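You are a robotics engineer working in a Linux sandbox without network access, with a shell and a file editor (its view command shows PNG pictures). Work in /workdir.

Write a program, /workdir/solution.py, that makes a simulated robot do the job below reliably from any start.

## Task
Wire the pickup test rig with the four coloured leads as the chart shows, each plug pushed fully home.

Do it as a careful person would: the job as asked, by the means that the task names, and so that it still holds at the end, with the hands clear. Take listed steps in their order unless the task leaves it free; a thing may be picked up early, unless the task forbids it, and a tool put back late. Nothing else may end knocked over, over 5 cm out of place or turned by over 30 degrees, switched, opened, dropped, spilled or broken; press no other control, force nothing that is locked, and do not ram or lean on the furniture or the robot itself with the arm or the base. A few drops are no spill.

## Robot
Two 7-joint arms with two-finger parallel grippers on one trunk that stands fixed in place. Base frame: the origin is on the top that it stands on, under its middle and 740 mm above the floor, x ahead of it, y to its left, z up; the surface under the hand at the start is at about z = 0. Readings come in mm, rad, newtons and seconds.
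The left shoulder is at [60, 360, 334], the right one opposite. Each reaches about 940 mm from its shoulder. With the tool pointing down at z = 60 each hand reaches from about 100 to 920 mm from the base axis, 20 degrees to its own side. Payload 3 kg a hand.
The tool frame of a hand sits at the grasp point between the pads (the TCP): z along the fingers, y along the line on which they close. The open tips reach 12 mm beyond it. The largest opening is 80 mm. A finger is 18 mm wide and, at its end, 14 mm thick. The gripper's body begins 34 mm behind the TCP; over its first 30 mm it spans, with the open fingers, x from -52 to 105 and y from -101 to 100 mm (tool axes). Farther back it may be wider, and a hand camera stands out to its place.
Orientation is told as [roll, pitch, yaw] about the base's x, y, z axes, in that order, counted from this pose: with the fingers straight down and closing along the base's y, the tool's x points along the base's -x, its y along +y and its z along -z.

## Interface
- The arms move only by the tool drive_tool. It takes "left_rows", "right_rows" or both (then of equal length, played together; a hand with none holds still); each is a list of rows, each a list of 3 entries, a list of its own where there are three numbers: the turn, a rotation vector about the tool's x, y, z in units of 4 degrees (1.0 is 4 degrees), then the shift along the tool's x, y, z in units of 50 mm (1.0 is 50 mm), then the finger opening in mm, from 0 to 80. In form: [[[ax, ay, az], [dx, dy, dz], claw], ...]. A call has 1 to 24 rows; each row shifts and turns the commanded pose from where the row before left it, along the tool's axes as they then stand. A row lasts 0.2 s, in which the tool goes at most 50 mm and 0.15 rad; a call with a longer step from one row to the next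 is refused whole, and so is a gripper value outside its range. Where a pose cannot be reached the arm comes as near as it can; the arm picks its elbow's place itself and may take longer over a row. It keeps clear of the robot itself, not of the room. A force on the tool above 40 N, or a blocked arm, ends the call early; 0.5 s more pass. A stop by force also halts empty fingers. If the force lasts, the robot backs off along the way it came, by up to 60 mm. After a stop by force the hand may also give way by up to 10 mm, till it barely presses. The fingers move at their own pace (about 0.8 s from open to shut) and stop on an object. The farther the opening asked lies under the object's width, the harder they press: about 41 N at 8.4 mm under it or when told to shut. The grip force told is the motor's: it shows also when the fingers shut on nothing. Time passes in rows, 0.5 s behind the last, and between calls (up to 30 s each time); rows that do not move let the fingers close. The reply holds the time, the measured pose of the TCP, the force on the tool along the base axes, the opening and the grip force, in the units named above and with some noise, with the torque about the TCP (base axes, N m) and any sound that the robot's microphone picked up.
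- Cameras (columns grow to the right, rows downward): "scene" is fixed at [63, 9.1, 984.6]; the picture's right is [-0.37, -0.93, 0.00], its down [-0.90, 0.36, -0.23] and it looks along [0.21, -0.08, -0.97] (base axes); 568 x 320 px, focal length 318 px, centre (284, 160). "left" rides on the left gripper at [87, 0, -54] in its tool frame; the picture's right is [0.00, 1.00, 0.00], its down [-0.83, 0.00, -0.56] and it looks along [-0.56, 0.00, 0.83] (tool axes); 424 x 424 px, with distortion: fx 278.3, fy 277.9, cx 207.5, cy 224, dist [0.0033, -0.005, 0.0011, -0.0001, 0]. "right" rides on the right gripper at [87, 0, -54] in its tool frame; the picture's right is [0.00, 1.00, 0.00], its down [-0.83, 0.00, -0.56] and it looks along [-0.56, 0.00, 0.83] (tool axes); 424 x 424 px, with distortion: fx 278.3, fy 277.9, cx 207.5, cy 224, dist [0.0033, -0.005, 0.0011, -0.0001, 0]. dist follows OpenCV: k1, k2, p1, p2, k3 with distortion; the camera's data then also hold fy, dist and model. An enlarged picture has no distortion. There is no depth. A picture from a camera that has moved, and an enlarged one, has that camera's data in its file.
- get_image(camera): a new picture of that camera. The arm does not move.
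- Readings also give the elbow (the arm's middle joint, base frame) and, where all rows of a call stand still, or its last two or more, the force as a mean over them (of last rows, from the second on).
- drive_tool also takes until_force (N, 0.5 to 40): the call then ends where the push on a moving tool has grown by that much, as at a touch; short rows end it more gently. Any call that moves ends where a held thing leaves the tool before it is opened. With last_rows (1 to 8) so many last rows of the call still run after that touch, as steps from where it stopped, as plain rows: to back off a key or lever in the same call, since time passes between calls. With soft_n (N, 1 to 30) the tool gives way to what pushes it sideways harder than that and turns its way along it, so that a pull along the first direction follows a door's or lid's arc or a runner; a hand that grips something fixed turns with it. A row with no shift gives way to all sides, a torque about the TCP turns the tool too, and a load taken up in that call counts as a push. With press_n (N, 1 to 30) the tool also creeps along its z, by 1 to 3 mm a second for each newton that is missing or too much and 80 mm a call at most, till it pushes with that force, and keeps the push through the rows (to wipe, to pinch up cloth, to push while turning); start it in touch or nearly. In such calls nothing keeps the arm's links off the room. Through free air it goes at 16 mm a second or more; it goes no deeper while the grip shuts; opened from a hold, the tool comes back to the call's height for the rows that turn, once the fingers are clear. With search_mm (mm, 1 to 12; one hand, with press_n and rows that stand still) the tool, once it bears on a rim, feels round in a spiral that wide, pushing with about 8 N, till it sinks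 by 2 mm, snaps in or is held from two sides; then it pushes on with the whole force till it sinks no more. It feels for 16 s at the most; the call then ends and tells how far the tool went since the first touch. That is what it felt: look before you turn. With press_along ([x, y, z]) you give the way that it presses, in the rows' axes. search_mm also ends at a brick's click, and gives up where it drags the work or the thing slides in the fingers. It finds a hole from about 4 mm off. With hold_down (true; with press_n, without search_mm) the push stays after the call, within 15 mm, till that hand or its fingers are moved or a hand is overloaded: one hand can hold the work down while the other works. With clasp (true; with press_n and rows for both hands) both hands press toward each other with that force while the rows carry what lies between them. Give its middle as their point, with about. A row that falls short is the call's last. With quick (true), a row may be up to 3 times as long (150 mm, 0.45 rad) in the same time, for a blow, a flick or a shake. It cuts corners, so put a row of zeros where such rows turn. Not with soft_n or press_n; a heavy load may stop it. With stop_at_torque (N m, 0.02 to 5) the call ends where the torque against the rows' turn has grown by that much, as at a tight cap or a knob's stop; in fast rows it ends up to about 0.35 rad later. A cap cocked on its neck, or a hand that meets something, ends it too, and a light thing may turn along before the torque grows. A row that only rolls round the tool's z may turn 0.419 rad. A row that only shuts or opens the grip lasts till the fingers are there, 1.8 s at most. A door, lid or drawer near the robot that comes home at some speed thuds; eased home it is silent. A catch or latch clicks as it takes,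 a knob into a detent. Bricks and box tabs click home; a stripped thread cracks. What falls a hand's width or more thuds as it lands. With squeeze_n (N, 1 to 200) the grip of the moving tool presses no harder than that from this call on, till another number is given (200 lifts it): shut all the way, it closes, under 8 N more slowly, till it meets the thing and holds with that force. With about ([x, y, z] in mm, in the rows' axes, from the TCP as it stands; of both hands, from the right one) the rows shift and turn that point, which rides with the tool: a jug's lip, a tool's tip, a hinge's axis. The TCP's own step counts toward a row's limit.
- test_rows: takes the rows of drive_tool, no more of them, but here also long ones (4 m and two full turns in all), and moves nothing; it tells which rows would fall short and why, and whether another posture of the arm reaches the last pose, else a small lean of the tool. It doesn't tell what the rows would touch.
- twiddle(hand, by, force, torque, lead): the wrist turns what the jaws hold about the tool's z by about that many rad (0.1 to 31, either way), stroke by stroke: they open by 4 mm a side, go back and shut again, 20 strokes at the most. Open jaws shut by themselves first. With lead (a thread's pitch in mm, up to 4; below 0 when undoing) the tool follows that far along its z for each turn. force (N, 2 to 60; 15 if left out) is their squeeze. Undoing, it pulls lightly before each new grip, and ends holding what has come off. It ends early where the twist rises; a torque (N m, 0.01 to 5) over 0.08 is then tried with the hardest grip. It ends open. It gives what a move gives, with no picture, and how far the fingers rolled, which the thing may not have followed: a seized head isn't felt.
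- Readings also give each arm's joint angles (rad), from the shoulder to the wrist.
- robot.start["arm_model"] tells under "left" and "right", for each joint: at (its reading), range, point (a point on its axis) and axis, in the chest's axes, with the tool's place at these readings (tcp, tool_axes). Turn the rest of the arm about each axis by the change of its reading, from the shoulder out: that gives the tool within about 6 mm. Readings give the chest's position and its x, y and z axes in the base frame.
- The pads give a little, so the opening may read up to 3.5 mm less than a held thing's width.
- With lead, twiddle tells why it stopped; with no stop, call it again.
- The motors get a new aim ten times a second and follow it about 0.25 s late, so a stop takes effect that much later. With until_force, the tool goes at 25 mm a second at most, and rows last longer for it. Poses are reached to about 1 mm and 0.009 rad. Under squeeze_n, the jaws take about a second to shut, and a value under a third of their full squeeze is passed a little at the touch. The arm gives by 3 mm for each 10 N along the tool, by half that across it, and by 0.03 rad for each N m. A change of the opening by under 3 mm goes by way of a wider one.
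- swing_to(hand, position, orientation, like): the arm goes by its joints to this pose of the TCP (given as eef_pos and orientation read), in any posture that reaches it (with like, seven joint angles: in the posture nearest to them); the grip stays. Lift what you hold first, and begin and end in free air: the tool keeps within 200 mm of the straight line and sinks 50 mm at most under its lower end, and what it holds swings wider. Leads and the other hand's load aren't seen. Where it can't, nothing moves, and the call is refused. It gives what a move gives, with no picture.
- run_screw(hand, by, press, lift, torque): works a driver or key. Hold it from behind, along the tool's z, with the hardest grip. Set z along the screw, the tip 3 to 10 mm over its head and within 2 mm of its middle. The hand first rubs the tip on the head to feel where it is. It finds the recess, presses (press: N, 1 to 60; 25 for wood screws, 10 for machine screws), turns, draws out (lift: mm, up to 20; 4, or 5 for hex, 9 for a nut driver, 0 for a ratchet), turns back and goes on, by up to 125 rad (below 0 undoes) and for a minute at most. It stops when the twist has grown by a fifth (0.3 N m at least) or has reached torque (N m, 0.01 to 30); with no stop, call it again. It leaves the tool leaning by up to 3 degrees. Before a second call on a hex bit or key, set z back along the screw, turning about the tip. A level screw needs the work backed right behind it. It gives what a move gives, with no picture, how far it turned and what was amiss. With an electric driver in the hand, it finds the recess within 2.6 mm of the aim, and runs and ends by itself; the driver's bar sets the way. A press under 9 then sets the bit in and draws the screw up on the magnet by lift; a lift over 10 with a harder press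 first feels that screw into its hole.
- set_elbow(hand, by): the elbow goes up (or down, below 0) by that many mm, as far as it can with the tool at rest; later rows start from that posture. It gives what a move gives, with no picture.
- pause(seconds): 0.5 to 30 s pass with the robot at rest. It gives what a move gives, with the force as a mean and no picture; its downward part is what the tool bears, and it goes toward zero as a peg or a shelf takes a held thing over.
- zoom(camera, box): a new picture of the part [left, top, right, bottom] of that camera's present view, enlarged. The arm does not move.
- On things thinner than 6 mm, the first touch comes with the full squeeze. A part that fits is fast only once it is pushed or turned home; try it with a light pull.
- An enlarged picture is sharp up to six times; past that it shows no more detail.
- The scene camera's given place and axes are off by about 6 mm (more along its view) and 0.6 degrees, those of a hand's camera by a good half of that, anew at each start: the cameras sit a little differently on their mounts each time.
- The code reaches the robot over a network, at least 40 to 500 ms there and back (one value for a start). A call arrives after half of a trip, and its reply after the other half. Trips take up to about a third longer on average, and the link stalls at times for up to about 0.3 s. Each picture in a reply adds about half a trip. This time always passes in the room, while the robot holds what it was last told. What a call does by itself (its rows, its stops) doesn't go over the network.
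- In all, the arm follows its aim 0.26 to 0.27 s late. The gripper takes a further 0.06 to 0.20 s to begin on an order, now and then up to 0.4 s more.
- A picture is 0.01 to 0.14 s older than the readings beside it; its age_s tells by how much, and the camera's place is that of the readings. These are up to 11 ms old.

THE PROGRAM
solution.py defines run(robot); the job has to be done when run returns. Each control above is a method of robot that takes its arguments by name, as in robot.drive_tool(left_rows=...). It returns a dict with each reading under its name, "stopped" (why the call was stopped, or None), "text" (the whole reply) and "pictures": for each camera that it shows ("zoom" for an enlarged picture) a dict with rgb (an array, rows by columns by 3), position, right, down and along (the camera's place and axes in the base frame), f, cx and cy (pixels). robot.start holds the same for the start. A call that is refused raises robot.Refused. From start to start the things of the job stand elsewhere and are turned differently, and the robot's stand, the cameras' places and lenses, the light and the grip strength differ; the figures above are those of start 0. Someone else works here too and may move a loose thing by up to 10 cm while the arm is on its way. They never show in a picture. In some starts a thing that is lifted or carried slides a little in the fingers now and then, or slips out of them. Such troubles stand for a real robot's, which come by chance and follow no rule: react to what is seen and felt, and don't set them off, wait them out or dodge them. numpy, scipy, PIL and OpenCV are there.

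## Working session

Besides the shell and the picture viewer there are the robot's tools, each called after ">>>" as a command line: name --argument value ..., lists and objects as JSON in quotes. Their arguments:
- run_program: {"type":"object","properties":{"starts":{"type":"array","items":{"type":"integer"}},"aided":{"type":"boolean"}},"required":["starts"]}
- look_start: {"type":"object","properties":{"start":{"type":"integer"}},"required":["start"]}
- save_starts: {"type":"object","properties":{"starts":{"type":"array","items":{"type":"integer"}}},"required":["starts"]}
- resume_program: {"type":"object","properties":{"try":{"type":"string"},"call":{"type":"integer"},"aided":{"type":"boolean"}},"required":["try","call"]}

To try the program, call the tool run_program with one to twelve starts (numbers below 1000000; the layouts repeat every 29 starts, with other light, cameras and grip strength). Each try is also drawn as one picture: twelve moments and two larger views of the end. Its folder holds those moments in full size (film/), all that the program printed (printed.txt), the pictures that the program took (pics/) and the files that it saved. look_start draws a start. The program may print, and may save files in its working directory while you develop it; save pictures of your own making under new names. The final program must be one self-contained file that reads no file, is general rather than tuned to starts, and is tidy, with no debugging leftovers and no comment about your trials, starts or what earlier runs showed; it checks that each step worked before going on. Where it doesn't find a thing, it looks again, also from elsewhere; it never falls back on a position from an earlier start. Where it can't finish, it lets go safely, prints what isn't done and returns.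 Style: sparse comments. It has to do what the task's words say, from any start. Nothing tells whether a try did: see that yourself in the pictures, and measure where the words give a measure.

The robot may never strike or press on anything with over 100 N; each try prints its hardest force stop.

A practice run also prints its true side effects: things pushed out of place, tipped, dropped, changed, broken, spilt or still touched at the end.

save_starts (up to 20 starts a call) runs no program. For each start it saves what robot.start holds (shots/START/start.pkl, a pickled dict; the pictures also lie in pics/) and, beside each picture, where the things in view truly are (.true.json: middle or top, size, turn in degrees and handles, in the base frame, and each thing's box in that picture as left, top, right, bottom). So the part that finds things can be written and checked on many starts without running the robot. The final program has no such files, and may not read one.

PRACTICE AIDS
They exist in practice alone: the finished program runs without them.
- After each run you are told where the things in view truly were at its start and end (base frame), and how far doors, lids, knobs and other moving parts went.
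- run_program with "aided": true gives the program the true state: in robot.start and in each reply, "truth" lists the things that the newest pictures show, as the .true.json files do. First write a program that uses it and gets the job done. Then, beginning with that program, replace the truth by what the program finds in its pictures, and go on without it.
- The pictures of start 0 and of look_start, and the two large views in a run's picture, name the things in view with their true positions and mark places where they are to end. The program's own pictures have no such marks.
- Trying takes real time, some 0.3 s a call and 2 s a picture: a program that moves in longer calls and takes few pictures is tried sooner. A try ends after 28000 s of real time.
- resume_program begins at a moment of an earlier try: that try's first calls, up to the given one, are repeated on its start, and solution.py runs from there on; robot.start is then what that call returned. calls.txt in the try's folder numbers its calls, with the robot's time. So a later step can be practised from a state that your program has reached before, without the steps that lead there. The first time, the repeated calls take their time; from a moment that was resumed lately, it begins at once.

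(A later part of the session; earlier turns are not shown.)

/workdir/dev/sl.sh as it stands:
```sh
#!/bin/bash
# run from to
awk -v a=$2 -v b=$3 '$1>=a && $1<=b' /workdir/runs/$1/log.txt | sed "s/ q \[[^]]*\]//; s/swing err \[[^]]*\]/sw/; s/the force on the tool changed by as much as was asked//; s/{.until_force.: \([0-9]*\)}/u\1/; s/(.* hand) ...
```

```bash
cd /workdir && cat src/d_plug.py src/d_trace.py src/e_arm.py
```

```text
class Plug:
    def __init__(self, colour, middle, axis, score=0.0):
        self.colour, self.middle, self.axis, self.score = colour, middle, unit(axis), score

    def at(self, along):
        return self.middle + along * self.axis

    def distance(self, points):
        return np.minimum(segment_distance(points, self.at(TAIL + 4), self.at(BARREL_FRONT - 4)) - BARREL_R,
                          segment_distance(points, self.at(0), self.at(TIP - SHAFT_R)) - SHAFT_R)

    def same_as(self, other):
        return np.linalg.norm(self.at(BARREL_MIDDLE) - other.at(BARREL_MIDDLE)) < 11

    def in_base(self, tcp, axes):
        return Plug(self.colour, tcp + axes @ self.middle, axes @ self.axis, self.score)

    def in_fingers(self, tcp, axes):
        """The plug in the frame of a tool whose shut fingers have centred it."""
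        return Plug(self.colour, (self.middle - tcp) @ axes * [1, 0, 1], self.axis @ axes * [1, 0, 1], self.score)


def outline_probes(blur):
    """Pairs of points just in and outside the barrel's outline, in the axes of probe_points."""
    inner, outer = [], []
    for d, side in itertools.product((0.5 * blur, 1.5 * blur), (-1, 1)):
        for along in np.linspace(BARREL_REAR + 2, BARREL_FRONT - 2, 7):
            inner.append([along, side * (BARREL_R - d), 0, 0])
            outer.append([along, side * (BARREL_R + d), 0, 0])
        for end, way in ((BARREL_FRONT, 1), (BARREL_REAR, -1)):
            for across in (4.2, 5.4):
                rim = way * np.sqrt(BARREL_R ** 2 - across ** 2)
                inner.append([end, side * across, rim, -way * d])
                outer.append([end, side * across, rim, way * d])
    return np.array(inner), np.array(outer)


BODY_PROBES = np.array([[s, n, 0, 0] for s in np.linspace(-22, 4, 6) for n in (-4, 0, 4)])
TAIL_PROBES = np.array([[s, n, 0, 0] for s in (-30, -32, -34) for n in (-1.3, 1.3)])
SHAFT_PROBES = np.array([[s, n, 0, 0] for s in (16, 22, 28, 33) for n in (-1.3, 1.3)])


def probe_points(view, middles, axes, probes):
    """Probes count along the axis, across it, toward the end's rim, and along the axis as the picture shows it."""
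    sight = unit(middles - view.eye)
    across = unit(np.cross(axes, sight))
    flat, depth = np.cross(sight, across), np.cross(across, axes)
    rim = depth * np.sign((depth * flat).sum(-1, keepdims=True))
    return middles[:, None] + probes @ np.stack([axes, across, rim, flat], 1)


def probes_seen(view, plug, probes):
    slant = plug.axis @ unit(plug.middle - view.eye)
    beyond = probes[:, 0] - BARREL_FRONT if slant > 0 else BARREL_REAR - probes[:, 0]
    behind_barrel = (beyond > 0) & (beyond * np.sqrt(1 - slant ** 2) < BARREL_R * abs(slant) + 1)
    return view.sees(probe_points(view, plug.middle[None], plug.axis[None], probes)) & ~behind_barrel


def plug_scores(view, near, middles, axes, blur):
    """How well plugs at these poses near another one fit the view (about 1 at best), and how much of it shows."""
    groups = [*outline_probes(blur), BODY_PROBES, TAIL_PROBES, SHAFT_PROBES]
    cuts = np.cumsum([len(group) for group in groups])[:-1]
    points = probe_points(view, middles, axes, np.vstack(groups))
    values, black = (np.split(view.sample(view.map(name), points), cuts, 1) for name in (near.colour, "black"))
    seen = np.split(probes_seen(view, near, np.vstack(groups)), cuts, 1)
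    ground = np.median(values[1], 1, keepdims=True)
    terms = [(0.55, np.clip(values[0] - values[1], -1, 1), seen[0] & seen[1]),
             (0.2, 2 * ramp(values[2] - ground, 0, 0.8) - 1, seen[2]),
             (0.2, black[3] - ramp(values[3], 0, 1), seen[3]), (0.05, 1 - 2 * black[4], seen[4])]
    return (sum(weight * (value * shown).mean(1) for weight, value, shown in terms),
            sum(weight * shown.mean() for weight, _, shown in terms))


def buried(middles, axes):
    """How deep plugs at these poses would reach into the table."""
    heights = middles[:, 2:] + axes[:, 2:] * [TIP - 1, BARREL_FRONT, BARREL_REAR]
    return np.maximum([SHAFT_R, BARREL_R, BARREL_R] - heights - 0.3, 0).max(1)


def refine(plug, views, shifts, tilts, rounds=6, blur=2.0):
    """The best fit near a pose; the rows of shifts (mm) and tilts (rad) span the freedom that it has."""
    random = np.random.default_rng(0)
    shifts, tilts = np.reshape(shifts, (-1, 3)), np.reshape(tilts, (-1, 3))
    start = plug
    mean = np.zeros(len(shifts) + len(tilts))
    spread = np.eye(len(mean))

    def poses(x):
        return start.middle + x[:, :len(shifts)] @ shifts, unit(start.axis + x[:, len(shifts):] @ tilts)

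    for width in np.geomspace(blur, 0.8, rounds):
        x = random.multivariate_normal(mean, spread, 300)
        total = sum(plug_scores(view, plug, *poses(x), width)[0] - 0.2 * buried(*poses(x)) for view in views)
        best = x[np.argsort(0.004 * (x ** 2).sum(1) - total)[:25]]
        mean, spread = best.mean(0), 1.5 * np.cov(best.T) + 1e-4 * np.eye(len(mean))
        plug = Plug(plug.colour, *(v[0] for v in poses(mean[None])))
    fits = [plug_scores(view, plug, plug.middle[None], plug.axis[None], 1.6) for view in views]
    plug.score = sum(fit[0] for fit, _ in fits) / max(sum(shown for _, shown in fits), 0.7)
    return plug


def refine_loose(plug, views, rig, mm):
    """Fits a loose plug; it is taken to lie flat unless it clearly does not."""
    side = unit(np.cross(Z, plug.axis))
    free = refine(plug, views, mm * np.eye(3), mm / 35 * np.array([side, np.cross(plug.axis, side)]), 7)
    rest = rig.floor(free.at(BARREL_MIDDLE)) * (free.middle[2] > 25) + BARREL_R
    flat = Plug(plug.colour, free.middle * [1, 1, 0] + rest * Z, free.axis * [1, 1, 0])
    flat = refine(flat, views, 2 * np.eye(3)[:2], 0.05 * side, 5)
    return flat if flat.score > free.score - 0.12 or free.at(BARREL_MIDDLE)[2] < rest + 1.5 else free


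def rough_scores(view, colour, middles, axes):
    inside = [[s, n, 0, 0] for s in (-23, -9, 5) for n in (-3.5, 3.5)]
    outside = [[s, side * n, 0, 0] for s, n in ((-21, 10), (-9, 10), (3, 10), (-30, 5), (12, 5)) for side in (-1, 1)]
    points = probe_points(view, middles, axes, np.array(inside + outside + [[-30, 0, 0, 0], [-33, 0, 0, 0]], float))
    values, black = view.sample(view.map(colour), points), view.sample(view.map("black"), points[:, -2:])
    ground = np.median(values[:, 6:16], 1, keepdims=True)
    values = ramp(values - np.minimum(ground, 0.3), 0, 0.8)
    return 0.75 * (values[:, :6].mean(1) - values[:, 6:16].mean(1)) + 0.25 * black.mean(1)


def lying_plugs(view, colour, allowed):
    """What looks like plugs of one colour on the table, best first."""
    grid = level_grid(np.arange(0.0, 640, 1.5), np.arange(-520.0, 420, 1.5), BARREL_R)
    disc = cv2.getStructuringElement(cv2.MORPH_ELLIPSE, (7, 7)).astype(np.float32)
    filled = cv2.filter2D(np.maximum(view.sample(view.map(colour), grid), -0.5), -1, disc / disc.sum())
    bumps = cv2.morphologyEx(filled, cv2.MORPH_TOPHAT, np.ones((27, 27))) * (filled > 0.3) * view.frames(grid)
    seeds, bumps = grid[::2, ::2][bumps[::2, ::2] > 0.6], bumps[::2, ::2][bumps[::2, ::2] > 0.6]
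    seeds = seeds[allowed(seeds)][np.argsort(-bumps[allowed(seeds)])[:2500]]
    if not len(seeds):
        return []
    bearings = np.radians(np.arange(0, 360, 12))
    axes = np.tile(np.column_stack([np.cos(bearings), np.sin(bearings), 0 * bearings]), (len(seeds), 1))
    barrels = np.repeat(seeds, len(bearings), 0)
    middles = barrels - axes * BARREL_MIDDLE
    scores = np.concatenate([rough_scores(view, colour, middles[i:i + 6000], axes[i:i + 6000])
                             for i in range(0, len(axes), 6000)])
    found = []
    for _ in range(6):
        k = scores.argmax()
        if scores[k] < 0.35:
            break
        rough, side = Plug(colour, middles[k], axes[k]), np.cross(Z, axes[k])
        scores[rough.distance(barrels) < 3] = 0
        plug = refine(rough, [view], [2.5 * axes[k], 1.5 * side], 0.1 * side, 4)
        if plug.score > 0.4 and not any(plug.same_as(other) for other in found):
            found.append(plug)
    return sorted(found, key=lambda plug: -plug.score)


def place_in_depth(plug, view, views, rig):
    """Slides and tilts a plug along the lines of sight of one view till it fits all of them."""
    heights = np.array(list(itertools.product(np.arange(4.0, 130, 3), repeat=2)))
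    rear, front = (view.at_height(view.project(plug.at(along)), z[:, None])
                   for along, z in zip((BARREL_REAR, BARREL_FRONT), heights.T))
    fits = abs(np.linalg.norm(front - rear, axis=1) / (BARREL_FRONT - BARREL_REAR) - 1) < 0.2
    axes = unit(front - rear)[fits]
    middles = (front + rear)[fits] / 2 - BARREL_MIDDLE * axes
    total = sum(rough_scores(other, plug.colour, middles, axes) * other.frames(middles) for other in views)
    above = heights[fits] - BARREL_R - rig.floor(middles)[:, None]
    k = (total + 0.25 * (abs(above).max(1) < 1.6) - 0.5 * (rig.distance(middles) < -3)).argmax()
    return Plug(plug.colour, middles[k], axes[k], total[k] / len(views))


def standing_height(home, views):
    """How far a plug in a socket stands above its home at least, or None if it is not there.

    It is known by its dark cable relief in the middle of the barrel's coloured end.
    """
    heights, face = np.arange(-4, 26, 0.25), BARREL_REAR + 3
    ring = [[face, 5.7 * np.sin(a), 5.7 * np.cos(a), 0] for a in np.radians(np.arange(-90, 91, 30))]
    relief = [[face - s, n, r, 0] for s, r in ((1, 3.0), (3, 2.5), (5, 2.0)) for n in (-1.5, 0, 1.5)]
    found = []
    for view in views:
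        points = probe_points(view, home.middle + heights[:, None] * Z, np.tile(-Z, (len(heights), 1)),
                              np.array(ring + relief, float))
        light, colour = (np.split(view.sample(view.map(name), points), [len(ring)], 1)
                         for name in ("light", home.colour))
        scores = (light[0].mean(1) - light[1].mean(1)) * (0.4 + 0.6 * ramp(colour[0].mean(1), 0, 0.3))
        scores *= view.sees(points).all(1)
        if scores.max() > 0.6:
            slant = np.linalg.norm(unit(home.middle - view.eye)[:2])
            found.append((scores.max() * slant, heights[scores.argmax()] - 1.2 / (slant + 0.01)))
    return max(found)[1] if found else None


def cable_scores(view, colour, points, tangents, rig):
    """How much a view looks like a cable at these points; where it cannot tell, a little above nothing."""
    across = unit(np.cross(tangents, points - view.eye))
    probes = points[:, None] + np.array([-5.0, -0.8, 0.8, 5])[:, None] * across[:, None]
    values = view.sample(view.map(colour), probes)
    middle = values[:, 1:3].mean(1)
    ridge = np.clip(middle - (values[:, 0] + values[:, 3]) / 2, 0, 0.7) / 0.7 * ramp(middle, 0, 0.3)
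    return np.where(view.sees(points) & ~rig.hides(points, view.eye), ridge, 0.15)


def trace_cable(plug, views, rig, length):
    """Points along the cable from a plug's tail on, as far as the views bear them out."""
    random = np.random.default_rng(0)
    paths = plug.at(TAIL) + random.normal(0, 1.5, (200, 1, 3))
    tangents, gains = unit(random.normal(0, 0.15, (200, 3)) - plug.axis), np.zeros((200, 1))
    for _ in range(int(length / CABLE_STEP)):
        parent = np.repeat(np.arange(len(paths)), 16)
        bend = random.normal(0, 0.17, (len(parent), 3))
        ahead = unit(tangents[parent] + bend)
        points = paths[parent, -1] + CABLE_STEP * ahead
        scores = np.array([cable_scores(view, plug.colour, points, ahead, rig) for view in views])
        buried = np.maximum(1 - points[:, 2], 0) + np.maximum(-rig.distance(points) - 3, 0)
        gain = (scores.mean(0) + np.sort(scores, 0)[-2]) / 2 - 0.8 * (bend ** 2).sum(1) - 0.2 * buried
        order = np.argsort(-gains[parent].sum(1) - gain)
        cells = np.column_stack([points[order] / 2, ahead[order] * 4]).round()
        keep = order[np.sort(np.unique(cells, axis=0, return_index=True)[1])[:400]]
        paths = np.concatenate([paths[parent[keep]], points[keep, None]], 1)
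        tangents, gains = ahead[keep], np.column_stack([gains[parent[keep]], gain[keep]])
    return paths[0, :np.cumsum(gains[0] - 0.3).argmax() + 1]


ROOM_Y = 522.0
HAND_BALLS = 15
POST = np.array([[10, 0, z, 28] for z in range(100, 900, 40)] + [[10, 0, 10, 55], [45, 0, 75, 38]], float)


def apply(matrices, vectors):
    return (matrices @ vectors[..., None])[..., 0]


def angle_about(axis, u, v):
    return np.arctan2(np.cross(u, v) @ axis, (u * v).sum(-1) - (u @ axis) * (v @ axis))


def two_turns(first, second, u, v, sign):
    """The angles about two perpendicular axes, the second one turned first, that take u to v."""
    a, b = v @ first, u @ second
    rest = (u * u).sum(-1) - a ** 2 - b ** 2
    middle = np.column_stack([a, b, sign * np.sqrt(np.where(rest < 0, np.nan, rest))])
    middle = middle @ [first, second, np.cross(first, second)]
    return angle_about(first, middle, v), angle_about(second, u, middle)


def ball_gaps(these, those):
    apart = np.linalg.norm(these[..., None, :3] - those[..., None, :, :3], axis=-1)
    return (apart - these[..., None, 3] - those[..., None, :, 3]).min((-1, -2))


class Arm:
    """Where the joints put the links, and which joint angles give a pose of the tool."""

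    def __init__(self, reading, name):
        model, chest = reading["arm_model"][name], np.array(reading["chest axes"])
        self.zero = np.array(model["at"])
        self.low, self.high = np.array(model["range"]).T
        self.points, self.tcp = (reading["chest position"] + np.array(model[k]) @ chest for k in ("point", "tcp"))
        self.axes, self.tool = unit(np.array(model["axis"]) @ chest), (np.array(model["tool_axes"]) @ chest).T

    def turned(self, joint, angles):
        cross, angles = np.cross(np.eye(3), self.axes[joint]), angles[:, None, None]
        return np.eye(3) + np.sin(angles) * cross + (1 - np.cos(angles)) * (cross @ cross)

    def chain(self, q):
        """Joint points, joint axes, TCP and tool axes for rows of joint angles."""
        rotation, origin = np.tile(np.eye(3), (len(q), 1, 1)), np.zeros((len(q), 3))
        points, axes = [], []
        for joint, angles in enumerate((q - self.zero).T):
            points.append(origin + rotation @ self.points[joint])
            axes.append(rotation @ self.axes[joint])
            rotation = rotation @ self.turned(joint, angles)
            origin = points[-1] - rotation @ self.points[joint]
        return points, axes, origin + rotation @ self.tcp, rotation @ self.tool

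    def postures(self, tcp, tool):
        """The elbow-up postures for a pose, one for each small step of the last joint."""
        shoulder, elbow, wrist, flange = self.points[[0, 3, 4, 6]]
        t7 = np.linspace(self.low[6], self.high[6], 160) - self.zero[6]
        whole = tool @ self.tool.T
        r6 = whole @ self.turned(6, -t7)
        reach = shoulder - tcp - whole @ (flange - self.tcp) - r6 @ (wrist - flange)
        fore, upper = wrist - elbow, shoulder - elbow
        cosine = (fore @ fore + upper @ upper - (reach ** 2).sum(1)) / (2 * np.sqrt((fore @ fore) * (upper @ upper)))
        bend = angle_about(self.axes[3], fore, upper)
        t4 = bend - np.sign(bend) * np.arccos(np.where(abs(cosine) > 1, np.nan, cosine))
        found = []
        for wrist_sign, shoulder_sign in itertools.product((1, -1), repeat=2):
            t5, t6 = two_turns(*self.axes[4:6], apply(r6.transpose(0, 2, 1), reach),
                               self.turned(3, -t4) @ upper - fore, wrist_sign)
            r3 = r6 @ self.turned(5, -t6) @ self.turned(4, -t5) @ self.turned(3, -t4)
            t1, t2 = two_turns(*self.axes[:2], np.tile(self.axes[2], (len(t7), 1)), r3 @ self.axes[2], shoulder_sign)
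            t3 = angle_about(self.axes[2], self.axes[3], self.turned(1, -t2) @ self.turned(0, -t1) @ r3 @ self.axes[3])
            found.append(np.column_stack([t1, t2, t3, t4, t5, t6, t7]))
        q = np.vstack(found) + self.zero
        # With the upper arm upright, the first and third joints stand in for each other.
        erect = (abs(q[:, 1]) < 0.15) & (abs(q[:, 1] * np.sin(q[:, 2])) < 0.03)
        q[erect, :3] = np.column_stack([q[:, 0] + q[:, 2], q[:, 1] * np.cos(q[:, 2]), 0 * q[:, 2]])[erect]
        q = (q - self.low) % (2 * np.pi) + self.low
        return q[((q > self.low + 0.05) & (q < self.high - 0.05)).all(1) & (abs(q[:, 2]) < 1.3)]

    def strain(self, q):
        """A cost for postures with the elbow or forearm twisted, the wrist straight or a joint near its end."""
        ends = np.maximum(0.3 - np.minimum(q - self.low, self.high - q), 0)
        return (2 * q[:, 2] ** 2 + 0.5 * q[:, 4] ** 2 + 60 * (ends ** 2).sum(1)
                + 6 * np.maximum(0.5 - q[:, 5], 0) ** 2)

    def balls(self, q):
        """The arm as balls (x, y, z, radius): eight from the base to the upper arm, seven on to the wrist, the hand."""
        p, axis, tcp, tool = self.chain(q)
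        balls = [(p[0] * [1, 1, 0.1] - 35 * X, 115), (p[0] * [1, 1, 0.35], 88), (p[0] * [1, 1, 0.65], 82)]
        balls += [(p[0] + d * axis[1], 62) for d in (-68, 68)] + [(p[0] + t * (p[2] - p[0]), 62) for t in (.3, .6, .85)]
        forearm = axis[4] * np.sign(((p[3] - p[4]) * axis[4]).sum(1, keepdims=True))
        balls += [(p[3] + d * axis[3], 58) for d in (-55, 55)] + [(p[4] + d * forearm, 62) for d in (300, 200, 100)]
        balls += [(p[4] + d * axis[5], 55) for d in (-50, 50)]
        balls += [(tcp + tool @ place, r) for place, r in (
            ([0, 0, -207], 55), ([0, 0, -140], 48), ([0, -72, -66], 34), ([0, 72, -66], 34), ([-15, 0, -66], 38),
            ([94, 0, -67], 22), ([0, 0, -10], 24))]
        return np.stack([np.column_stack([place, np.full(len(q), r)]) for place, r in balls], 1)

    def clearance(self, q, others, rig):
        """The least gap to the room, to the arm's own upper parts and to other balls."""
        balls = self.balls(q)
        places, radii = balls[:, 5:, :3], balls[:, 5:, 3]
        room = np.minimum(ROOM_Y - abs(places[..., 1]), places[..., 2] + 25)
        if rig:
            room = np.minimum(room, rig.distance(places) + 25)
            back = (CHART_FOOT - rig.to_rig(places)[..., 0]) * 0.85 + places[..., 2] * 0.52
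            room = np.minimum(room, np.maximum(back, places[..., 2] - CHART_TOP))
        return np.min([(room - radii).min(1), ball_gaps(balls[:, HAND_BALLS:], balls[:, :8]),
                       ball_gaps(balls[:, 5:], others)], 0)
```

```bash
cd /workdir && cat src/f_hand.py src/g_grasp.py; cat mk.sh; cat dev/debug.py
```

```text
TRAVEL_Z = 205.0


def keeps_near_line(tcps):
    """Whether a path is one that the robot accepts for a single swing."""
    ends = tcps[0], tcps[-1] + 1e-3
    return segment_distance(tcps, *ends).max() < 165 and tcps[:, 2].min() > min(end[2] for end in ends) - 30


class Hand:
    def __init__(self, bot, name, side):
        self.bot, self.name, self.side = bot, name, side
        self.claw = float(np.clip(self.gap, 0, 80))
        self.aim = self.pose
        self.arm = Arm(bot.reading, name)
        self.camera = Camera(bot.reading["pictures"][name], *self.pose)
        self.parking = np.array([420.0, 330 * side, 500]), upright(-110 * side)

    @property
    def pose(self):
        tcp, angles = (self.bot.reading[f"{self.name}_{key}"] for key in ("eef_pos", "orientation"))
        return np.array(tcp, float), Rotation.from_euler("xyz", angles).as_matrix() @ DOWN

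    @property
    def joints(self):
        return np.array(self.bot.reading[f"{self.name}_joint angles"])

    @property
    def gap(self):
        return self.bot.reading[f"{self.name}_finger_gap"]

    @property
    def force(self):
        return np.array(self.bot.reading[f"{self.name}_force"])

    @property
    def loaded(self):
        return self.gap > self.claw + 1.5

    @property
    def parked(self):
        return np.linalg.norm(self.pose[0] - self.parking[0]) < 5

    @property
    def other(self):
        return self.bot.right if self is self.bot.left else self.bot.left

    def clearance(self, q, other=None):
        balls = self.other.arm.balls((self.other.joints if other is None else other)[None])[0]
        balls[np.r_[:5, HAND_BALLS:len(balls)], 3] += 12
        return self.arm.clearance(q, np.vstack([balls, POST]), self.bot.rig)

    def posture(self, tcp, axes, near=None, other=None):
        """The cost of the easiest free posture for a pose, and its joint angles."""
        q = self.arm.postures(tcp, axes)
        if not len(q):
            return np.inf, None
        cost = self.arm.strain(q) + (0 if near is None else 4 * ((q - near) ** 2).sum(1))
        best = np.argsort(cost)[:60:3]
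        gap = self.clearance(q[best], other)
        cost = cost[best] + np.where(gap > 2, (np.maximum(18 - gap, 0) / 10) ** 2, np.inf)
        return (cost.min(), q[best][cost.argmin()]) if cost.min() < np.inf else (np.inf, None)

    def route(self, goal, tether, attempt):
        """The postures to pass on the way to another one, or None. Later attempts avoid the straight way."""
        start, random = self.joints, np.random.default_rng(attempt)
        ends = np.array([start, goal])
        margins = np.minimum(22, (self.clearance(ends) - 3 + np.outer(np.arange(20), [3, 0]) +
                                  np.outer(np.arange(20)[::-1], [0, 3])).min(1))
        tcps = self.arm.chain(ends)[2]
        floor = min(tcps[:, 2].min() - 12, 290)
        leash = np.inf if tether is None else max(np.linalg.norm(tcps - tether, axis=1).max() + 15, 250)
        for spread in np.r_[0.1 * max(attempt - 1, 0), np.linspace(0.1, 0.7, 200)]:
            via = np.clip((start + goal) / 2 + spread * random.normal(size=7), self.arm.low + 0.1, self.arm.high - 0.1)
            path = np.vstack([np.linspace(start, via, 10), np.linspace(via, goal, 10)])
            tcps = self.arm.chain(path)[2]
            held_back = tether is not None and np.linalg.norm(tcps - tether, axis=1).max() > leash
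            if tcps[:, 2].min() > floor and not held_back and (self.clearance(path) > margins).all():
                if not spread and not attempt and keeps_near_line(tcps):
                    return []
                if keeps_near_line(tcps[:10]) and keeps_near_line(tcps[10:]):
                    return [via]
        return None

    def sidestep(self):
        """A short straight move to where the arm has more room."""
        def room(way):
            q = self.posture(tcp + way, axes, self.joints)[1]
            return -np.inf if q is None else min(self.clearance(q[None])[0], 40) + way @ [0, self.side, 1] / 8

        tcp, axes = self.aim = self.pose
        ways = 40 * unit([way for way in itertools.product((-1, 0, 1), (-1, 0, 1), (0, 1)) if any(way)])
        self.shift(max(ways, key=room), 10, until_force=8)

    def swing(self, tcp, axes, like):
        angles = Rotation.from_matrix(axes @ DOWN).as_euler("xyz")
        reply = self.bot.call("swing_to", hand=self.name, position=tcp.tolist(), orientation=angles.tolist(),
                              like=like.tolist())
        self.arrive(reply, (tcp, axes))

    def arrive(self, reply, goal):
        tcp, axes = self.aim = self.pose
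        if reply["stopped"]:
            raise Trouble(f"the {self.name} hand was stopped: {reply['stopped']}")
        if np.linalg.norm(tcp - goal[0]) > 9 or angle_between(axes, goal[1]) > 3:
            raise Trouble(f"the {self.name} hand fell short")
        self.aim = goal

    def go(self, tcp, axes, near=None, tether=None):
        """A move through free air, by the joints."""
        _, goal = self.posture(tcp, axes, near)
        if goal is None:
            raise Trouble(f"the {self.name} arm cannot reach {tcp.round()}")
        for attempt in range(5):
            vias = self.route(goal, tether, attempt)
            if vias is None:
                self.sidestep()
                continue
            with contextlib.suppress(Refusal):
                for via in vias:
                    self.swing(*(v[0] for v in self.arm.chain(via[None])[2:]), via)
                return self.swing(tcp, axes, goal)
        raise Trouble(f"the {self.name} arm found no way")

    def edge(self, tcp, axes):
        """A short and exact move in the present posture."""
        try:
            self.swing(tcp, axes, self.joints)
        except Refusal:
            self.shift(tcp - self.aim[0], 15)

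    def back_off(self, distance):
        tcp, axes = self.pose
        self.edge(tcp - distance * axes[:, 2], axes)

    def sink(self, height):
        """Goes down to a height, on through cables that give way; tells whether it ended on something firm."""
        for _ in range(3):
            before = self.aim[0][2]
            if not self.shift((height - before) * Z, 4, until_force=4):
                return False
            if self.pose[0][2] > before - 2.5 or self.pose[0][2] < height + 1:
                break
        return True

    def rise(self, height=TRAVEL_Z, aside=np.zeros(3), force=5):
        """Goes up, by default till the fingers clear the seated leads; tells whether nothing held the hand back."""
        goal = self.aim[0] * [1, 1, 0] + aside + height * Z
        for _ in range(2):
            if self.aim[0][2] > height - 5 or not self.shift(goal - self.aim[0], 12, until_force=force):
                return True
            if self.force[2] < -0.6 * force:
                break
        return False

    def clear_out(self):
        """Rises with empty fingers; where a cable has caught the hand, it ducks and sidles out from under it."""
        for way, gap in ((None, 50), (None, 50), (Y, 16), (-Y, 16), (-X, 50)):
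            if self.rise():
                return
            way = self.force * [1, 1, 0] if way is None else way
            if self.aim[0][2] > 110:
                self.shift(-min(30, self.aim[0][2] - 100) * Z, 10, until_force=5)
                self.set_claw(gap)
            self.shift((70 if self.aim[0][2] > 95 else 15) * unit(way), 10, until_force=5)
        self.rise(force=25)

    def park(self):
        if not self.parked:
            self.clear_out()
            self.go(*self.parking)
        if self.claw < 80:
            self.set_claw(80)

    def still(self, count=1):
        return [[[0, 0, 0], [0, 0, 0], self.claw]] * count

    def drive(self, rows, **options):
        return self.bot.call("drive_tool", **{f"{self.name}_rows": rows}, **options)

    def shift(self, by, step=30.0, until_force=None):
        """A straight move; tells whether a touch ended it."""
        tcp, axes = self.aim
        count = int(np.clip(np.ceil(np.linalg.norm(by) / step), 1, 24))
        rows = [[[0, 0, 0], (by @ axes / 50 / count).tolist(), self.claw]] * count
        reply = self.drive(rows, **({"until_force": until_force} if until_force else {}))
        if until_force and reply["stopped"]:
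            self.aim = self.pose
            return True
        self.arrive(reply, (tcp + by, axes))
        return False

    def press(self, force, rows, **options):
        """Pushes straight down; tells whether something was heard to snap in."""
        reply = self.drive(self.still(rows), press_n=force, press_along=(-Z @ self.pose[1]).tolist(), **options)
        self.aim = self.pose
        return "snap" in reply["text"]

    def set_claw(self, gap):
        self.claw = float(gap)
        self.drive(self.still())

    def holds(self, width):
        return width - 3.4 < self.gap < width + 1

    def put_down(self):
        """Lowers the hand till it or its load touches, and lets go."""
        if self.aim[0][2] > 110:
            self.shift((100 - self.aim[0][2]) * Z, 12, until_force=8)
        self.sink(14)
        self.set_claw(self.gap + 10)

    def look(self, at=None, radius=0.0):
        """A picture from the hand at rest, enlarged around a point if one is given."""
        camera, (tcp, axes) = self.camera, self.pose
        half = camera.size.min() / 2
        middle = camera.size / 2
        if at is not None:
            d = ((at - tcp) @ axes - camera.place) @ camera.axes
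            half = np.clip(camera.f * radius * np.linalg.norm(d) / d[2] ** 2, half / 6, half)
            middle = np.clip(camera.centre + camera.f * d[:2] / d[2], half, camera.size - half)
        box = [int(round(v)) for v in (*(middle - half), *(middle + half))]
        picture = self.bot.robot.zoom(camera=self.name, box=box)["pictures"]["zoom"]
        return View(picture, camera, [(*hand.pose, hand.gap) for hand in (self, self.other)])

    def aiming(self, target, distance, axes):
        """The pose from which the camera looks straight at a point."""
        return target - axes @ (distance * self.camera.axes[:, 2] + self.camera.place), axes


class Bot:
    def __init__(self, robot):
        self.robot, self.reading, self.rig = robot, robot.start, None
        self.left, self.right = Hand(self, "left", 1), Hand(self, "right", -1)
        self.hands = [self.left, self.right]

    def call(self, tool, **arguments):
        try:
            self.reading = getattr(self.robot, tool)(**arguments)
        except self.robot.Refused as refusal:
            raise Refusal(f"{tool} was refused: {refusal}") from None
        return self.reading


HOVER = 105.0


@functools.lru_cache(None)
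def hand_points(opening):
    boxes = hand_boxes(opening)
    return surface_points(boxes[:6], 5.0), surface_points(boxes[6:9], 12.0)


Grip = collections.namedtuple("Grip", "plug along width opening way skew roll lean reach", defaults=(0, 0, 0, 0))


class Grasp:
    """A tool pose from above on a plug or a piece of cable. With way 1 the camera is on the side of the tip."""

    def __init__(self, rig, grip):
        self.grip, self.plug, self.opening = grip, grip.plug, float(grip.opening)
        self.hand = self.joints = self.cost = None
        self.lengthwise = grip.skew > 45
        slope = np.degrees(np.arcsin(grip.way * self.plug.axis[2]))
        self.axes = (turn(Z, grip.skew) @ frame(-Z, grip.way * self.plug.axis) @ turn(X, grip.roll)
                     @ turn(Y, grip.lean + slope - np.clip(slope, -12, 12)))
        held = self.plug.at(grip.along)
        lowest = held[2] + RELIEF_R if self.lengthwise else rig.floor(held) + 1.6
        tips = np.array([[x, y, 11.8] for x in (-7, 7) for y in (-self.opening / 2 - 14, self.opening / 2 + 14)])
        self.depth = max(1.5, ((tips @ self.axes[2]).min() + held[2] - lowest) / self.axes[2, 2])
        self.tcp = held - self.depth * self.axes[:, 2]
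        self.leeway = 1.5 if self.lengthwise else 10.8 - self.depth

    def clearance(self, rig, others):
        fingers, body = (self.tcp + points @ self.axes.T for points in hand_points(self.opening))
        points = np.vstack([fingers, body])
        gap = min(rig.distance(points[points[:, 2] < 70]).min(initial=50) - 0.7, body[:, 2].min() - 16)
        if not self.lengthwise:
            gap = min(gap, self.plug.distance(fingers).min() + 1, 4 * (10.4 - self.depth))
        for other in others if gap > 0 else []:
            if np.linalg.norm(other.middle - self.tcp) < 170:
                near = points[np.linalg.norm(points - other.middle, axis=1) < TIP + 10]
                gap = min(gap, other.distance(near).min(initial=50))
        return gap

    def clutter(self, view):
        """How much of the ground under the fingertips is covered by leads, and between them by other leads."""
        half, xs = self.opening / 2, np.arange(-9, 10, 3)
        under = level_grid(xs, np.outer([-1, 1], half + np.arange(-2, 16, 3)).ravel(), 9)
        between = level_grid(xs, np.outer([-1, 1], np.linspace(5, half, 3)).ravel(), 9)
        areas = [(under, colour) for colour in COLOURS] + [(between, c) for c in COLOURS if c != self.plug.colour]
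        return max(ramp(view.sample(view.map(colour), area @ self.axes.T + self.tcp), 0.3, 0.8).mean()
                   for area, colour in areas if not (self.lengthwise and colour == self.plug.colour))


def shaft_grips(plug):
    """Grips from which the plug can be handed over, each with its cost."""
    options = itertools.product((20, 14), (0, -12, 12, -24, 24), (0, -4, 4, -8, 8), (0, 10, -10))
    return [(abs(skew) / 10 + abs(roll) / 5 + abs(lean) / 10 + (opening < 20),
             Grip(plug, 24, 2 * SHAFT_R, opening, 1, skew, roll, lean)) for opening, skew, roll, lean in options]


def barrel_grips(plug):
    """Grips for moving a plug: across the barrel, or lengthwise on the top of its ends, which fits beside a box."""
    grips = [(abs(skew) / 10 + (opening < 26), Grip(plug, BARREL_MIDDLE, 2 * BARREL_R, opening, way, skew))
             for opening, way, skew in itertools.product((26, 21), (1, -1), (0, -15, 15))]
    options = itertools.product((0, -3, 3, -5, 5, -7, 7), (90, 83, 97), (1, -1))
    for aside, skew, way in options if abs(plug.axis[2]) < 0.12 else []:
        moved = Plug(plug.colour, plug.middle + aside * np.cross(Z, plug.axis), plug.axis)
        grips.append((2 + abs(aside) / 3 + abs(skew - 90) / 7,
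                      Grip(moved, BARREL_MIDDLE, BARREL_FRONT - BARREL_REAR, 44, way, skew)))
    return grips


def cable_grips(colour, path):
    """Grips on a cable that is given from its loose plug on; the nearer to the plug, the better."""
    grips = []
    for k in range(2, min(len(path) - 1, 34), 2):
        tangent = unit(path[k - 1] - path[k + 1])
        if abs(tangent[2]) < 0.75:
            piece, reach = Plug(colour, np.r_[path[k, :2], max(path[k, 2], 6.0)], tangent * [1, 1, 0]), k * CABLE_STEP
            grips += [(abs(reach - 20) / 20 + abs(skew) / 15 + 3 * abs(tangent[2]) + (opening < 26),
                       Grip(piece, 0, 2 * CABLE_R, opening, way, skew, reach=reach))
                      for opening, way, skew in itertools.product((26, 18), (1, -1), (0, -25, 25))]
    return grips


def plan_grasp(grips, hands, others, view):
    """The cheapest of the grips that one of the hands can reach without touching anything else, or None."""
    tickets, postures_left = itertools.count(), 70
    queue = sorted((cost, next(tickets), grip, None, None) for cost, grip in grips)
    while queue and hands:
        cost, _, grip, hand, joints = heapq.heappop(queue)
        rig = hands[0].bot.rig
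        grasp = Grasp(rig, grip)
        if hand is None:
            gap = grasp.clearance(rig, others)
            if gap > 0.8:
                eye = grasp.tcp + HOVER * Z + grasp.axes @ view.camera.place
                hidden = rig.hides(grip.plug.at(BARREL_MIDDLE) - 6 * Z, eye)
                cost += max(0, 4 - gap) + 20 * grasp.clutter(view) + 5 * hidden + 1
                for hand in hands:
                    heapq.heappush(queue, (cost, next(tickets), grip, hand, None))
        elif joints is not None:
            if all(hand.posture(grasp.tcp + up * Z, grasp.axes, joints)[0] < 30 for up in (HOVER, TRAVEL_Z - 13)):
                grasp.hand, grasp.joints, grasp.cost = hand, joints, cost
                return grasp
        elif postures_left:
            postures_left -= 1
            strain, joints = hand.posture(grasp.tcp, grasp.axes)
            if joints is not None:
                cost += strain + 0.25 * (joints[6] + 0.8) ** 2 - 1
                heapq.heappush(queue, (cost, next(tickets), grip, hand, joints))
    return None
#!/bin/bash
# mk.sh [extra files]: builds solution.py with the development wrapper
cat src/*.py dev/debug.py "$@" > solution.py; python3 -m py_compile solution.py


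# ---------------- development wrapper ----------------
import pickle, time, traceback, functools
np.set_printoptions(precision=1, suppress=True, linewidth=200)
JOB = []; LOG = open('log.txt', 'w'); DBG = dict(views=[], events=[], n=0, clock=0, truth=None)
def log(*a):
    print('%3d %5.1f' % (DBG['n'], DBG['clock']), *a, file=LOG); LOG.flush()
def show(v):
    if isinstance(v, Plug): return '<%s %s %s %.2f>' % (v.colour, v.middle, np.array2string(v.axis, precision=3), v.score)
    if isinstance(v, Grasp): return '<G %s %s %s>' % (v.hand.name, v.tcp, (v.grip.width, v.grip.reach, v.opening, np.array(Rotation.from_matrix(v.axes@DOWN).as_euler('xyz',True)), round(float(v.cost),1)))
    if isinstance(v, Hand): return v.name
    if isinstance(v, View): return 'v%d' % v.number
    if isinstance(v, (list, tuple)): return '[' + ' '.join(show(x) for x in v) + ']'
    if isinstance(v, float): return '%.1f' % v
    return str(v)[:90] if not hasattr(v, '__next__') else ''
class Spy:
    def __init__(s, robot): s._r = robot; s.start = robot.start; s.Refused = robot.Refused
    def __getattr__(s, name):
        def f(**kw):
            try: r = getattr(s._r, name)(**kw)
            except s.Refused as e:
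                log('     . REFUSED', name, np.array(kw.get('position', 0)), np.array(kw.get('like', 0)), str(e)[:60]); raise
            DBG['n'] += 1; DBG['clock'] = r.get('clock', DBG['clock'])
            if name in ('zoom', 'get_image'): DBG['truth'] = r.get('truth')
            elif name == 'test_rows':
                if 'short' in r['text']: log('   test', r['text'][:130])
            else:
                extra = [l.split('; the commanded')[0][:150] for l in r['text'].split('\n') if not l.startswith(('left_', 'right_', 'chest', 'clock', 'stops so', 'hardest press')) and 'joints allow' not in l]
                opts = {k: v for k, v in kw.items() if not k.endswith('_rows') and k not in ('press_along', 'like', 'orientation', 'hand', 'position')}
                if 'position' in kw: opts = 'swing err %s' % (np.array(r[kw['hand'] + '_eef_pos']) - kw['position'])
                for h in ('left', 'right'):
                    if h + '_rows' in kw or kw.get('hand') == h:
                        log('     .', h[0], len(kw.get(h + '_rows', [])), opts or '', np.array(r[h + '_eef_pos']), 'F', np.array(r[h + '_force']),
                            'g', r[h + '_finger_gap'], 'q', np.array(r[h + '_joint angles']), *extra)
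            return r
        return f
def traced(cls, name, args=True):
    inner = getattr(cls, name)
    @functools.wraps(inner)
    def f(self, *a, **k):
        log('>', name, show([x for x in a if not isinstance(x, list)]) if args else '')
        try: r = inner(self, *a, **k)
        except Trouble as t:
            log('!!', name, t)
            if not hasattr(t, 'seen'):
                t.seen = 1
                if name in ('hand_over', 'insert', 'take', 'look_again', 'lift', 'reseat'): [self.bot.robot.get_image(camera=c) for c in ('left', 'right')]
            raise
        if r is not None: log('<', name, show(r)[:400] if name != 'view_rig' else '')
        if name == 'find': log('      truth', [t[1:] for t in DBG['plugs'] if t[0] == a[0]])
        if name == 'learn_wiring': log('   wiring', self.wiring, [v for v in self.serves.values()])
        if name == 'inspect': log('   seated', sorted(self.seated), self.high)
        return r
    setattr(cls, name, f)
for _n in 'view_rig learn_wiring look_at_socket inspect find look_again take lift open_spot carry relocate hand_over push_home insert plug_in rake reseat wire fetch step lay_down'.split(): traced(Job, _n)
_plan = plan_grasp
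def plan_grasp(*a):
    t = time.process_time(); g = _plan(*a); log('   plan', show(a[0][0][1][0]) if a[0] else '', show(g), '%.1fs' % (time.process_time() - t)); return g
_trace = trace_cable
def trace_cable(plug, views, *a):
    p = _trace(plug, views, *a); DBG['events'].append(('trace', vars(plug), [v.number for v in views], p)); log('   trace', len(p) * 6, p[0], p[-1], p[::5, 2].round()); return p
_height = standing_height
def standing_height(home, views):
    h = _height(home, views); T = [t[1][2] for t in DBG['plugs'] if t[0] == home.colour and np.linalg.norm((t[1] - home.middle)[:2]) < 6]
    log('   height', home.colour, round(home.middle[1]), show(h), T); return h
_look = Hand.look
def look(self, *a, **k):
    v = _look(self, *a, **k); v.number = DBG['n']
    import sys
    tag = sys._getframe(1).f_code.co_name
    if tag.startswith('<'): tag = sys._getframe(2).f_code.co_name
    T = DBG['truth']; T = T.get('things', T) if isinstance(T, dict) else T
    plugs = [(t['name'].split()[0], t['centre'], t.get('tilt')) for t in T or [] if 'plug' in t['name']]; DBG['plugs'] = plugs
    DBG['views'].append(dict(n=v.number, tag=tag, hand=self.name, f=v.f, centre=v.centre, hands=v.hands, truth=plugs, seated={k: p.colour for k, p in JOB[0].seated.items()}))
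    log('   look', self.name, tag, 'x%.1f' % (v.f / self.camera.f))
    return v
Hand.look = look
def run(robot):
    job = Job(Spy(robot)); JOB.append(job); t0 = time.time()
    try:
        globals().get('main', Job.run)(job); job.report(); print(dict(job.setbacks))
    except Exception:
        traceback.print_exc(file=LOG); print(traceback.format_exc()[-400:])
    finally:
        rig = job.bot.rig
        pickle.dump(dict(views=DBG['views'], events=DBG['events'], rig=rig and (*rig.origin[:2], rig.yaw),
                         cams={h.name: vars(h.camera) for h in job.bot.hands}), open('dbg.pkl', 'wb'))
        log('real', round(time.time() - t0)); LOG.close()
```

```bash
cd /workdir && dev/sl.sh 029_start50 440 600 | cut -c1-190 | head -120
```

```text
440 716.4 . l 9 u5 [400.4 89.3 205. ] F [-0.6 0.3 0.9] g 20.4
441 720.4 . l 0 sw [419.8 330.4 500.4] F [ 0.2 0.1 -0.4] g 20.4
442 721.8 . l 1 [419.8 330.3 500.2] F [0.6 1.1 0.3] g 80.1
444 721.8 height red 150 -2.8 [51.0]
444 721.8 height yellow 90 -2.7 [51.0]
444 721.8 height blue 30 -2.3 [51.0]
446 721.8 height blue -67 -2.3 [51.0]
446 721.8 height red -109 -2.8 [51.0]
446 721.8 height white -193 -1.8 [51.0]
448 721.8 height white -290 -1.2 [51.0]
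448 721.8 seated [0, 1, 2, 3, 4, 6, 7] {}
450 721.8 > find [yellow]
456 721.8 < find [[<yellow [365.8 -5.8 7. ] [-0.127 -0.992 0. ] 0.69> [v451 v452]]]
456 721.8 truth [([410.0, 90.0, 51.0], 0), ([366.0, -5.0, 7.0], 90)]
456 721.8 plan <yellow [365.8 -5.8 7. ] [-0.127 -0.992 0. ] 0.69> None 0.2s
456 721.8 plan <yellow [365.8 -5.8 7. ] [-0.127 -0.992 0. ] 0.69> None 0.2s
456 721.8 > fetch [yellow]
457 730.8 . l 0 sw [329.6 -5.5 330. ] F [-0.1 0.2 0. ] g 80.1
459 730.8 > find [yellow]
461 730.8 < find [[<yellow [365.1 -4.7 7. ] [-0.125 -0.992 0. ] 0.59> [v460 v461]]]
461 730.8 truth [([410.0, 90.0, 51.0], 0), ([366.0, -5.0, 7.0], 90)]
464 736.8 . l 0 sw [420.3 330.5 499.6] F [-1.2 -0.3 0.2] g 80.1
464 736.8 plan <yellow [365.1 -4.7 7. ] [-0.125 -0.992 0. ] 0.59> <G right [361.5 -28.5 14.8] (6.4, 0, 14.0, ([-4. , 0. , 82.8]), 10.2)> 0.3s
465 736.8 > relocate [<yellow [365.1 -4.7 7. ] [-0.125 -0.992 0. ] 0.59>]
465 736.8 plan <yellow [365.1 -4.7 7. ] [-0.125 -0.992 0. ] 0.59> None 0.0s
465 736.8 plan <yellow [365.1 -4.7 7. ] [-0.125 -0.992 0. ] 0.59> <G left [359.3 5.1 23.1] (34.0, 0, 44.0, ([ 0. , 0. , 179.8]), 9.4)> 0.1s
465 736.8 > open_spot [<yellow [365.1 -4.7 7. ] [-0.125 -0.992 0. ] 0.59> <G left [359.3 5.1 23.1] (34.0, 0, 44.0, ([ 0. , 0. , 179.8]), 9.4)> v462]
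465 736.8 plan <yellow [249.8 25. 7. ] [-0.125 -0.992 0. ] 0.00> <G right [246.8 1.2 13.4] (6.4, 0, 20.0, ([ 0. , 0. , 82.8]), 1.0)> 0.1s
465 736.8 < open_spot [-115.3 29.7 0. ]
465 736.8 > look_again [<G left [359.3 5.1 23.1] (34.0, 0, 44.0, ([ 0. , 0. , 179.8]), 9.4)> <function barrel_grips at 0x7fd3bcd17420>]
466 740.3 . l 0 sw [359.5 4.5 205.1] F [ 0. 0.4 -0.6] g 80.1
467 741.5 . l 1 [359.5 4.6 205.1] F [-0.1 -1.2 -0.2] g 43.7
468 742.6 . l 0 sw [358.6 5.1 128.1] F [ 0.4 0.7 -0.3] g 43.7
469 742.6 !! look_again the plug is not where it was seen
471 742.6 !! relocate the plug is not where it was seen
471 742.6 !! fetch the plug is not where it was seen
472 746.8 . l 7 u5 [358.7 5. 204.8] F [ 0.4 0.4 -0.3] g 43.7
473 748.9 . l 0 sw [419.8 330.5 499.9] F [0.1 0.2 0.2] g 43.7
474 750.1 . l 1 [419.9 330.4 499.9] F [-0.1 -0.9 0. ] g 79.7
476 750.1 height red 150 -2.8 [51.0]
476 750.1 height yellow 90 -1.7 [51.0]
476 750.1 height blue 30 -2.8 [51.0]
478 750.1 height blue -67 -2.6 [51.0]
478 750.1 height red -109 -2.4 [51.0]
478 750.1 height white -193 -2.0 [51.0]
480 750.1 height white -290 -2.0 [51.0]
480 750.1 seated [0, 1, 2, 3, 4, 6, 7] {}
482 750.1 > find [yellow]
488 750.1 < find [[<yellow [367. -5.1 7. ] [-0.119 -0.993 0. ] 0.71> [v483 v484]]]
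488 750.1 truth [([410.0, 90.0, 51.0], 0), ([366.0, -5.0, 7.0], 90)]
488 750.1 plan <yellow [367. -5.1 7. ] [-0.119 -0.993 0. ] 0.71> None 0.0s
488 750.1 plan <yellow [367. -5.1 7. ] [-0.119 -0.993 0. ] 0.71> None 0.0s
488 750.1 > fetch [yellow]
489 758.8 . l 0 sw [329.8 -4.7 329.5] F [ 0.3 0.4 -0.2] g 79.7
491 758.8 > find [yellow]
493 758.8 < find [[<yellow [364.7 -4.6 7. ] [-0.124 -0.992 0. ] 0.56> [v492 v493]]]
493 758.8 truth [([410.0, 90.0, 51.0], 0), ([366.0, -5.0, 7.0], 90)]
496 764.9 . l 0 sw [419.6 330.4 499.7] F [0.6 0.2 0.9] g 79.7
496 764.9 plan <yellow [364.7 -4.6 7. ] [-0.124 -0.992 0. ] 0.56> None 0.0s
497 764.9 > relocate [<yellow [364.7 -4.6 7. ] [-0.124 -0.992 0. ] 0.56>]
497 764.9 plan <yellow [364.7 -4.6 7. ] [-0.124 -0.992 0. ] 0.56> <G right [358.8 5.2 23.1] (34.0, 0, 44.0, ([ 0. , 0. , 179.9]), 9.3)> 0.2s
497 764.9 > open_spot [<yellow [364.7 -4.6 7. ] [-0.124 -0.992 0. ] 0.56> <G right [358.8 5.2 23.1] (34.0, 0, 44.0, ([ 0. , 0. , 179.9]), 9.3)> v494]
497 764.9 plan <yellow [249.8 25. 7. ] [-0.124 -0.992 0. ] 0.00> <G right [246.8 1.2 13.4] (6.4, 0, 20.0, ([ 0. , 0. , 82.9]), 1.0)> 0.1s
497 764.9 < open_spot [-114.9 29.6 0. ]
497 764.9 > look_again [<G right [358.8 5.2 23.1] (34.0, 0, 44.0, ([ 0. , 0. , 179.9]), 9.3)> <function barrel_grips at 0x7fd3bcd17420>]
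498 768.3 . r 0 sw [358.4 5.4 204.4] F [0.1 0.2 0.1] g 79.8
499 769.5 . r 1 [358.5 5.3 204.5] F [-0.4 0.3 0.1] g 43.9
500 770.6 . r 0 sw [358.3 5.5 127.9] F [0.2 0.6 0.3] g 43.9
501 770.6 !! look_again the plug is not where it was seen
503 770.6 !! relocate the plug is not where it was seen
503 770.6 !! fetch the plug is not where it was seen
504 774.8 . r 7 u5 [358.6 4.1 204.6] F [0.3 0. 0. ] g 43.9
505 776.7 . r 0 sw [ 419.6 -330.3 500.4] F [-0.4 0.6 0. ] g 43.9
506 777.9 . r 1 [ 419.7 -329.9 500.2] F [-0.7 -0.4 -0.4] g 80.2
508 777.9 height red 150 -2.6 [51.0]
508 777.9 height yellow 90 -1.2 [51.0]
508 777.9 height blue 30 -1.8 [51.0]
510 777.9 height blue -67 -2.1 [51.0]
510 777.9 height red -109 -2.4 [51.0]
510 777.9 height white -193 -2.0 [51.0]
512 777.9 height white -290 -1.7 [51.0]
512 777.9 seated [0, 1, 2, 3, 4, 6, 7] {}
514 777.9 > find [yellow]
520 777.9 < find [[<yellow [366.3 -4.6 7. ] [-0.113 -0.994 0. ] 0.69> [v515 v516]]]
520 777.9 truth [([410.0, 90.0, 51.0], 0), ([366.0, -5.0, 7.0], 90)]
520 777.9 plan <yellow [366.3 -4.6 7. ] [-0.113 -0.994 0. ] 0.69> None 0.0s
520 777.9 plan <yellow [366.3 -4.6 7. ] [-0.113 -0.994 0. ] 0.69> None 0.0s
520 777.9 > fetch [yellow]
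521 786.6 . l 0 sw [329.5 -4.7 329.7] F [ 1. 0.2 -0.1] g 79.7
523 786.6 > find [yellow]
525 786.6 < find [[<yellow [364.9 -4.3 7. ] [-0.124 -0.992 0. ] 0.56> [v524 v525]]]
525 786.6 truth [([410.0, 90.0, 51.0], 0), ([366.0, -5.0, 7.0], 90)]
528 792.8 . l 0 sw [419.5 330.2 499.6] F [ 0. -0.8 -0.8] g 79.7
528 792.8 plan <yellow [364.9 -4.3 7. ] [-0.124 -0.992 0. ] 0.56> None 0.0s
529 792.8 > relocate [<yellow [364.9 -4.3 7. ] [-0.124 -0.992 0. ] 0.56>]
529 792.8 trace 222 [370.6 32. 6.4] [348.9 222.3 51.8] [ 6. 1. 7. 25. 42. 55. 64. 56.]
529 792.8 plan <yellow [370.7 43.8 6. ] [-0.015 -1. 0. ] 0.00> <G right [360. 180. 62.6] (4.4, 168.0, 26.0, ([ 0. , 0. , 108.9]), 9.0)> 0.4s
529 792.8 > open_spot [<yellow [364.9 -4.3 7. ] [-0.124 -0.992 0. ] 0.56> <G right [360. 180. 62.6] (4.4, 168.0, 26.0, ([ 0. , 0. , 108.9]), 9.0)> v526]
529 792.8 plan <yellow [ 274.8 -100. 7. ] [-0.124 -0.992 0. ] 0.00> <G left [ 271.8 -123.8 13.4] (6.4, 0, 20.0, ([ 0. , 0. , 82.9]), 2.3)> 0.3s
529 792.8 < open_spot [-90.1 -95.7 0. ]
529 792.8 > carry [<G right [360. 180. 62.6] (4.4, 168.0, 26.0, ([ 0. , 0. , 108.9]), 9.0)> <yellow [364.9 -4.3 7. ] [-0.124 -0.992 0. ] 0.56> [-90.1 -95.7 0. ]]
529 792.8 > take [<G right [360. 180. 62.6] (4.4, 168.0, 26.0, ([ 0. , 0. , 108.9]), 9.0)>]
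530 810.2 . r 0 sw [360.1 180.3 204.8] F [ 0.5 -0.5 -0.6] g 80.2
531 811.6 . r 1 [360.4 180.1 204.6] F [ 1. -0.1 -0.4] g 26.0
532 812.6 . r 0 sw [360.3 180. 167.8] F [-0.5 0.4 -0.6] g 26.0
533 813.7 . r 0 sw [360.1 179.4 79.6] F [-0.4 -0.3 -0.7] g 26.0
534 815.3 . r 5 u4 [360.8 179.8 62.4] F [-0.3 -0.2 0.2] g 26.0
535 816.3 . r 1 [360.8 179.8 62.4] F [-1. -0.1 0.1] g 0.0
536 817.5 . r 1 [360.8 179.7 62.4] F [-0.3 0.4 -0.8] g 26.0
536 817.5 !! take the fingers did not close on what they should
538 817.5 !! carry the fingers did not close on what they should
538 817.5 !! relocate the fingers did not close on what they should
538 817.5 !! fetch the fingers did not close on what they should
539 824.1 . r 12 u5 [359.9 180.1 205.9] F [ 0.1 -0.4 0.3] g 26.0
540 826.5 . r 0 sw [ 419.7 -330.6 500. ] F [ 0.4 0.8 -0.5] g 26.0
541 827.7 . r 1 [ 419.9 -330.5 499.8] F [-0.5 0.7 0.1] g 79.9
543 827.7 height red 150 -0.8 [51.0]
543 827.7 height yellow 90 -0.4 [51.0]
543 827.7 height blue 30 -0.8 [51.0]
545 827.7 height blue -67 -0.8 [51.0]
```

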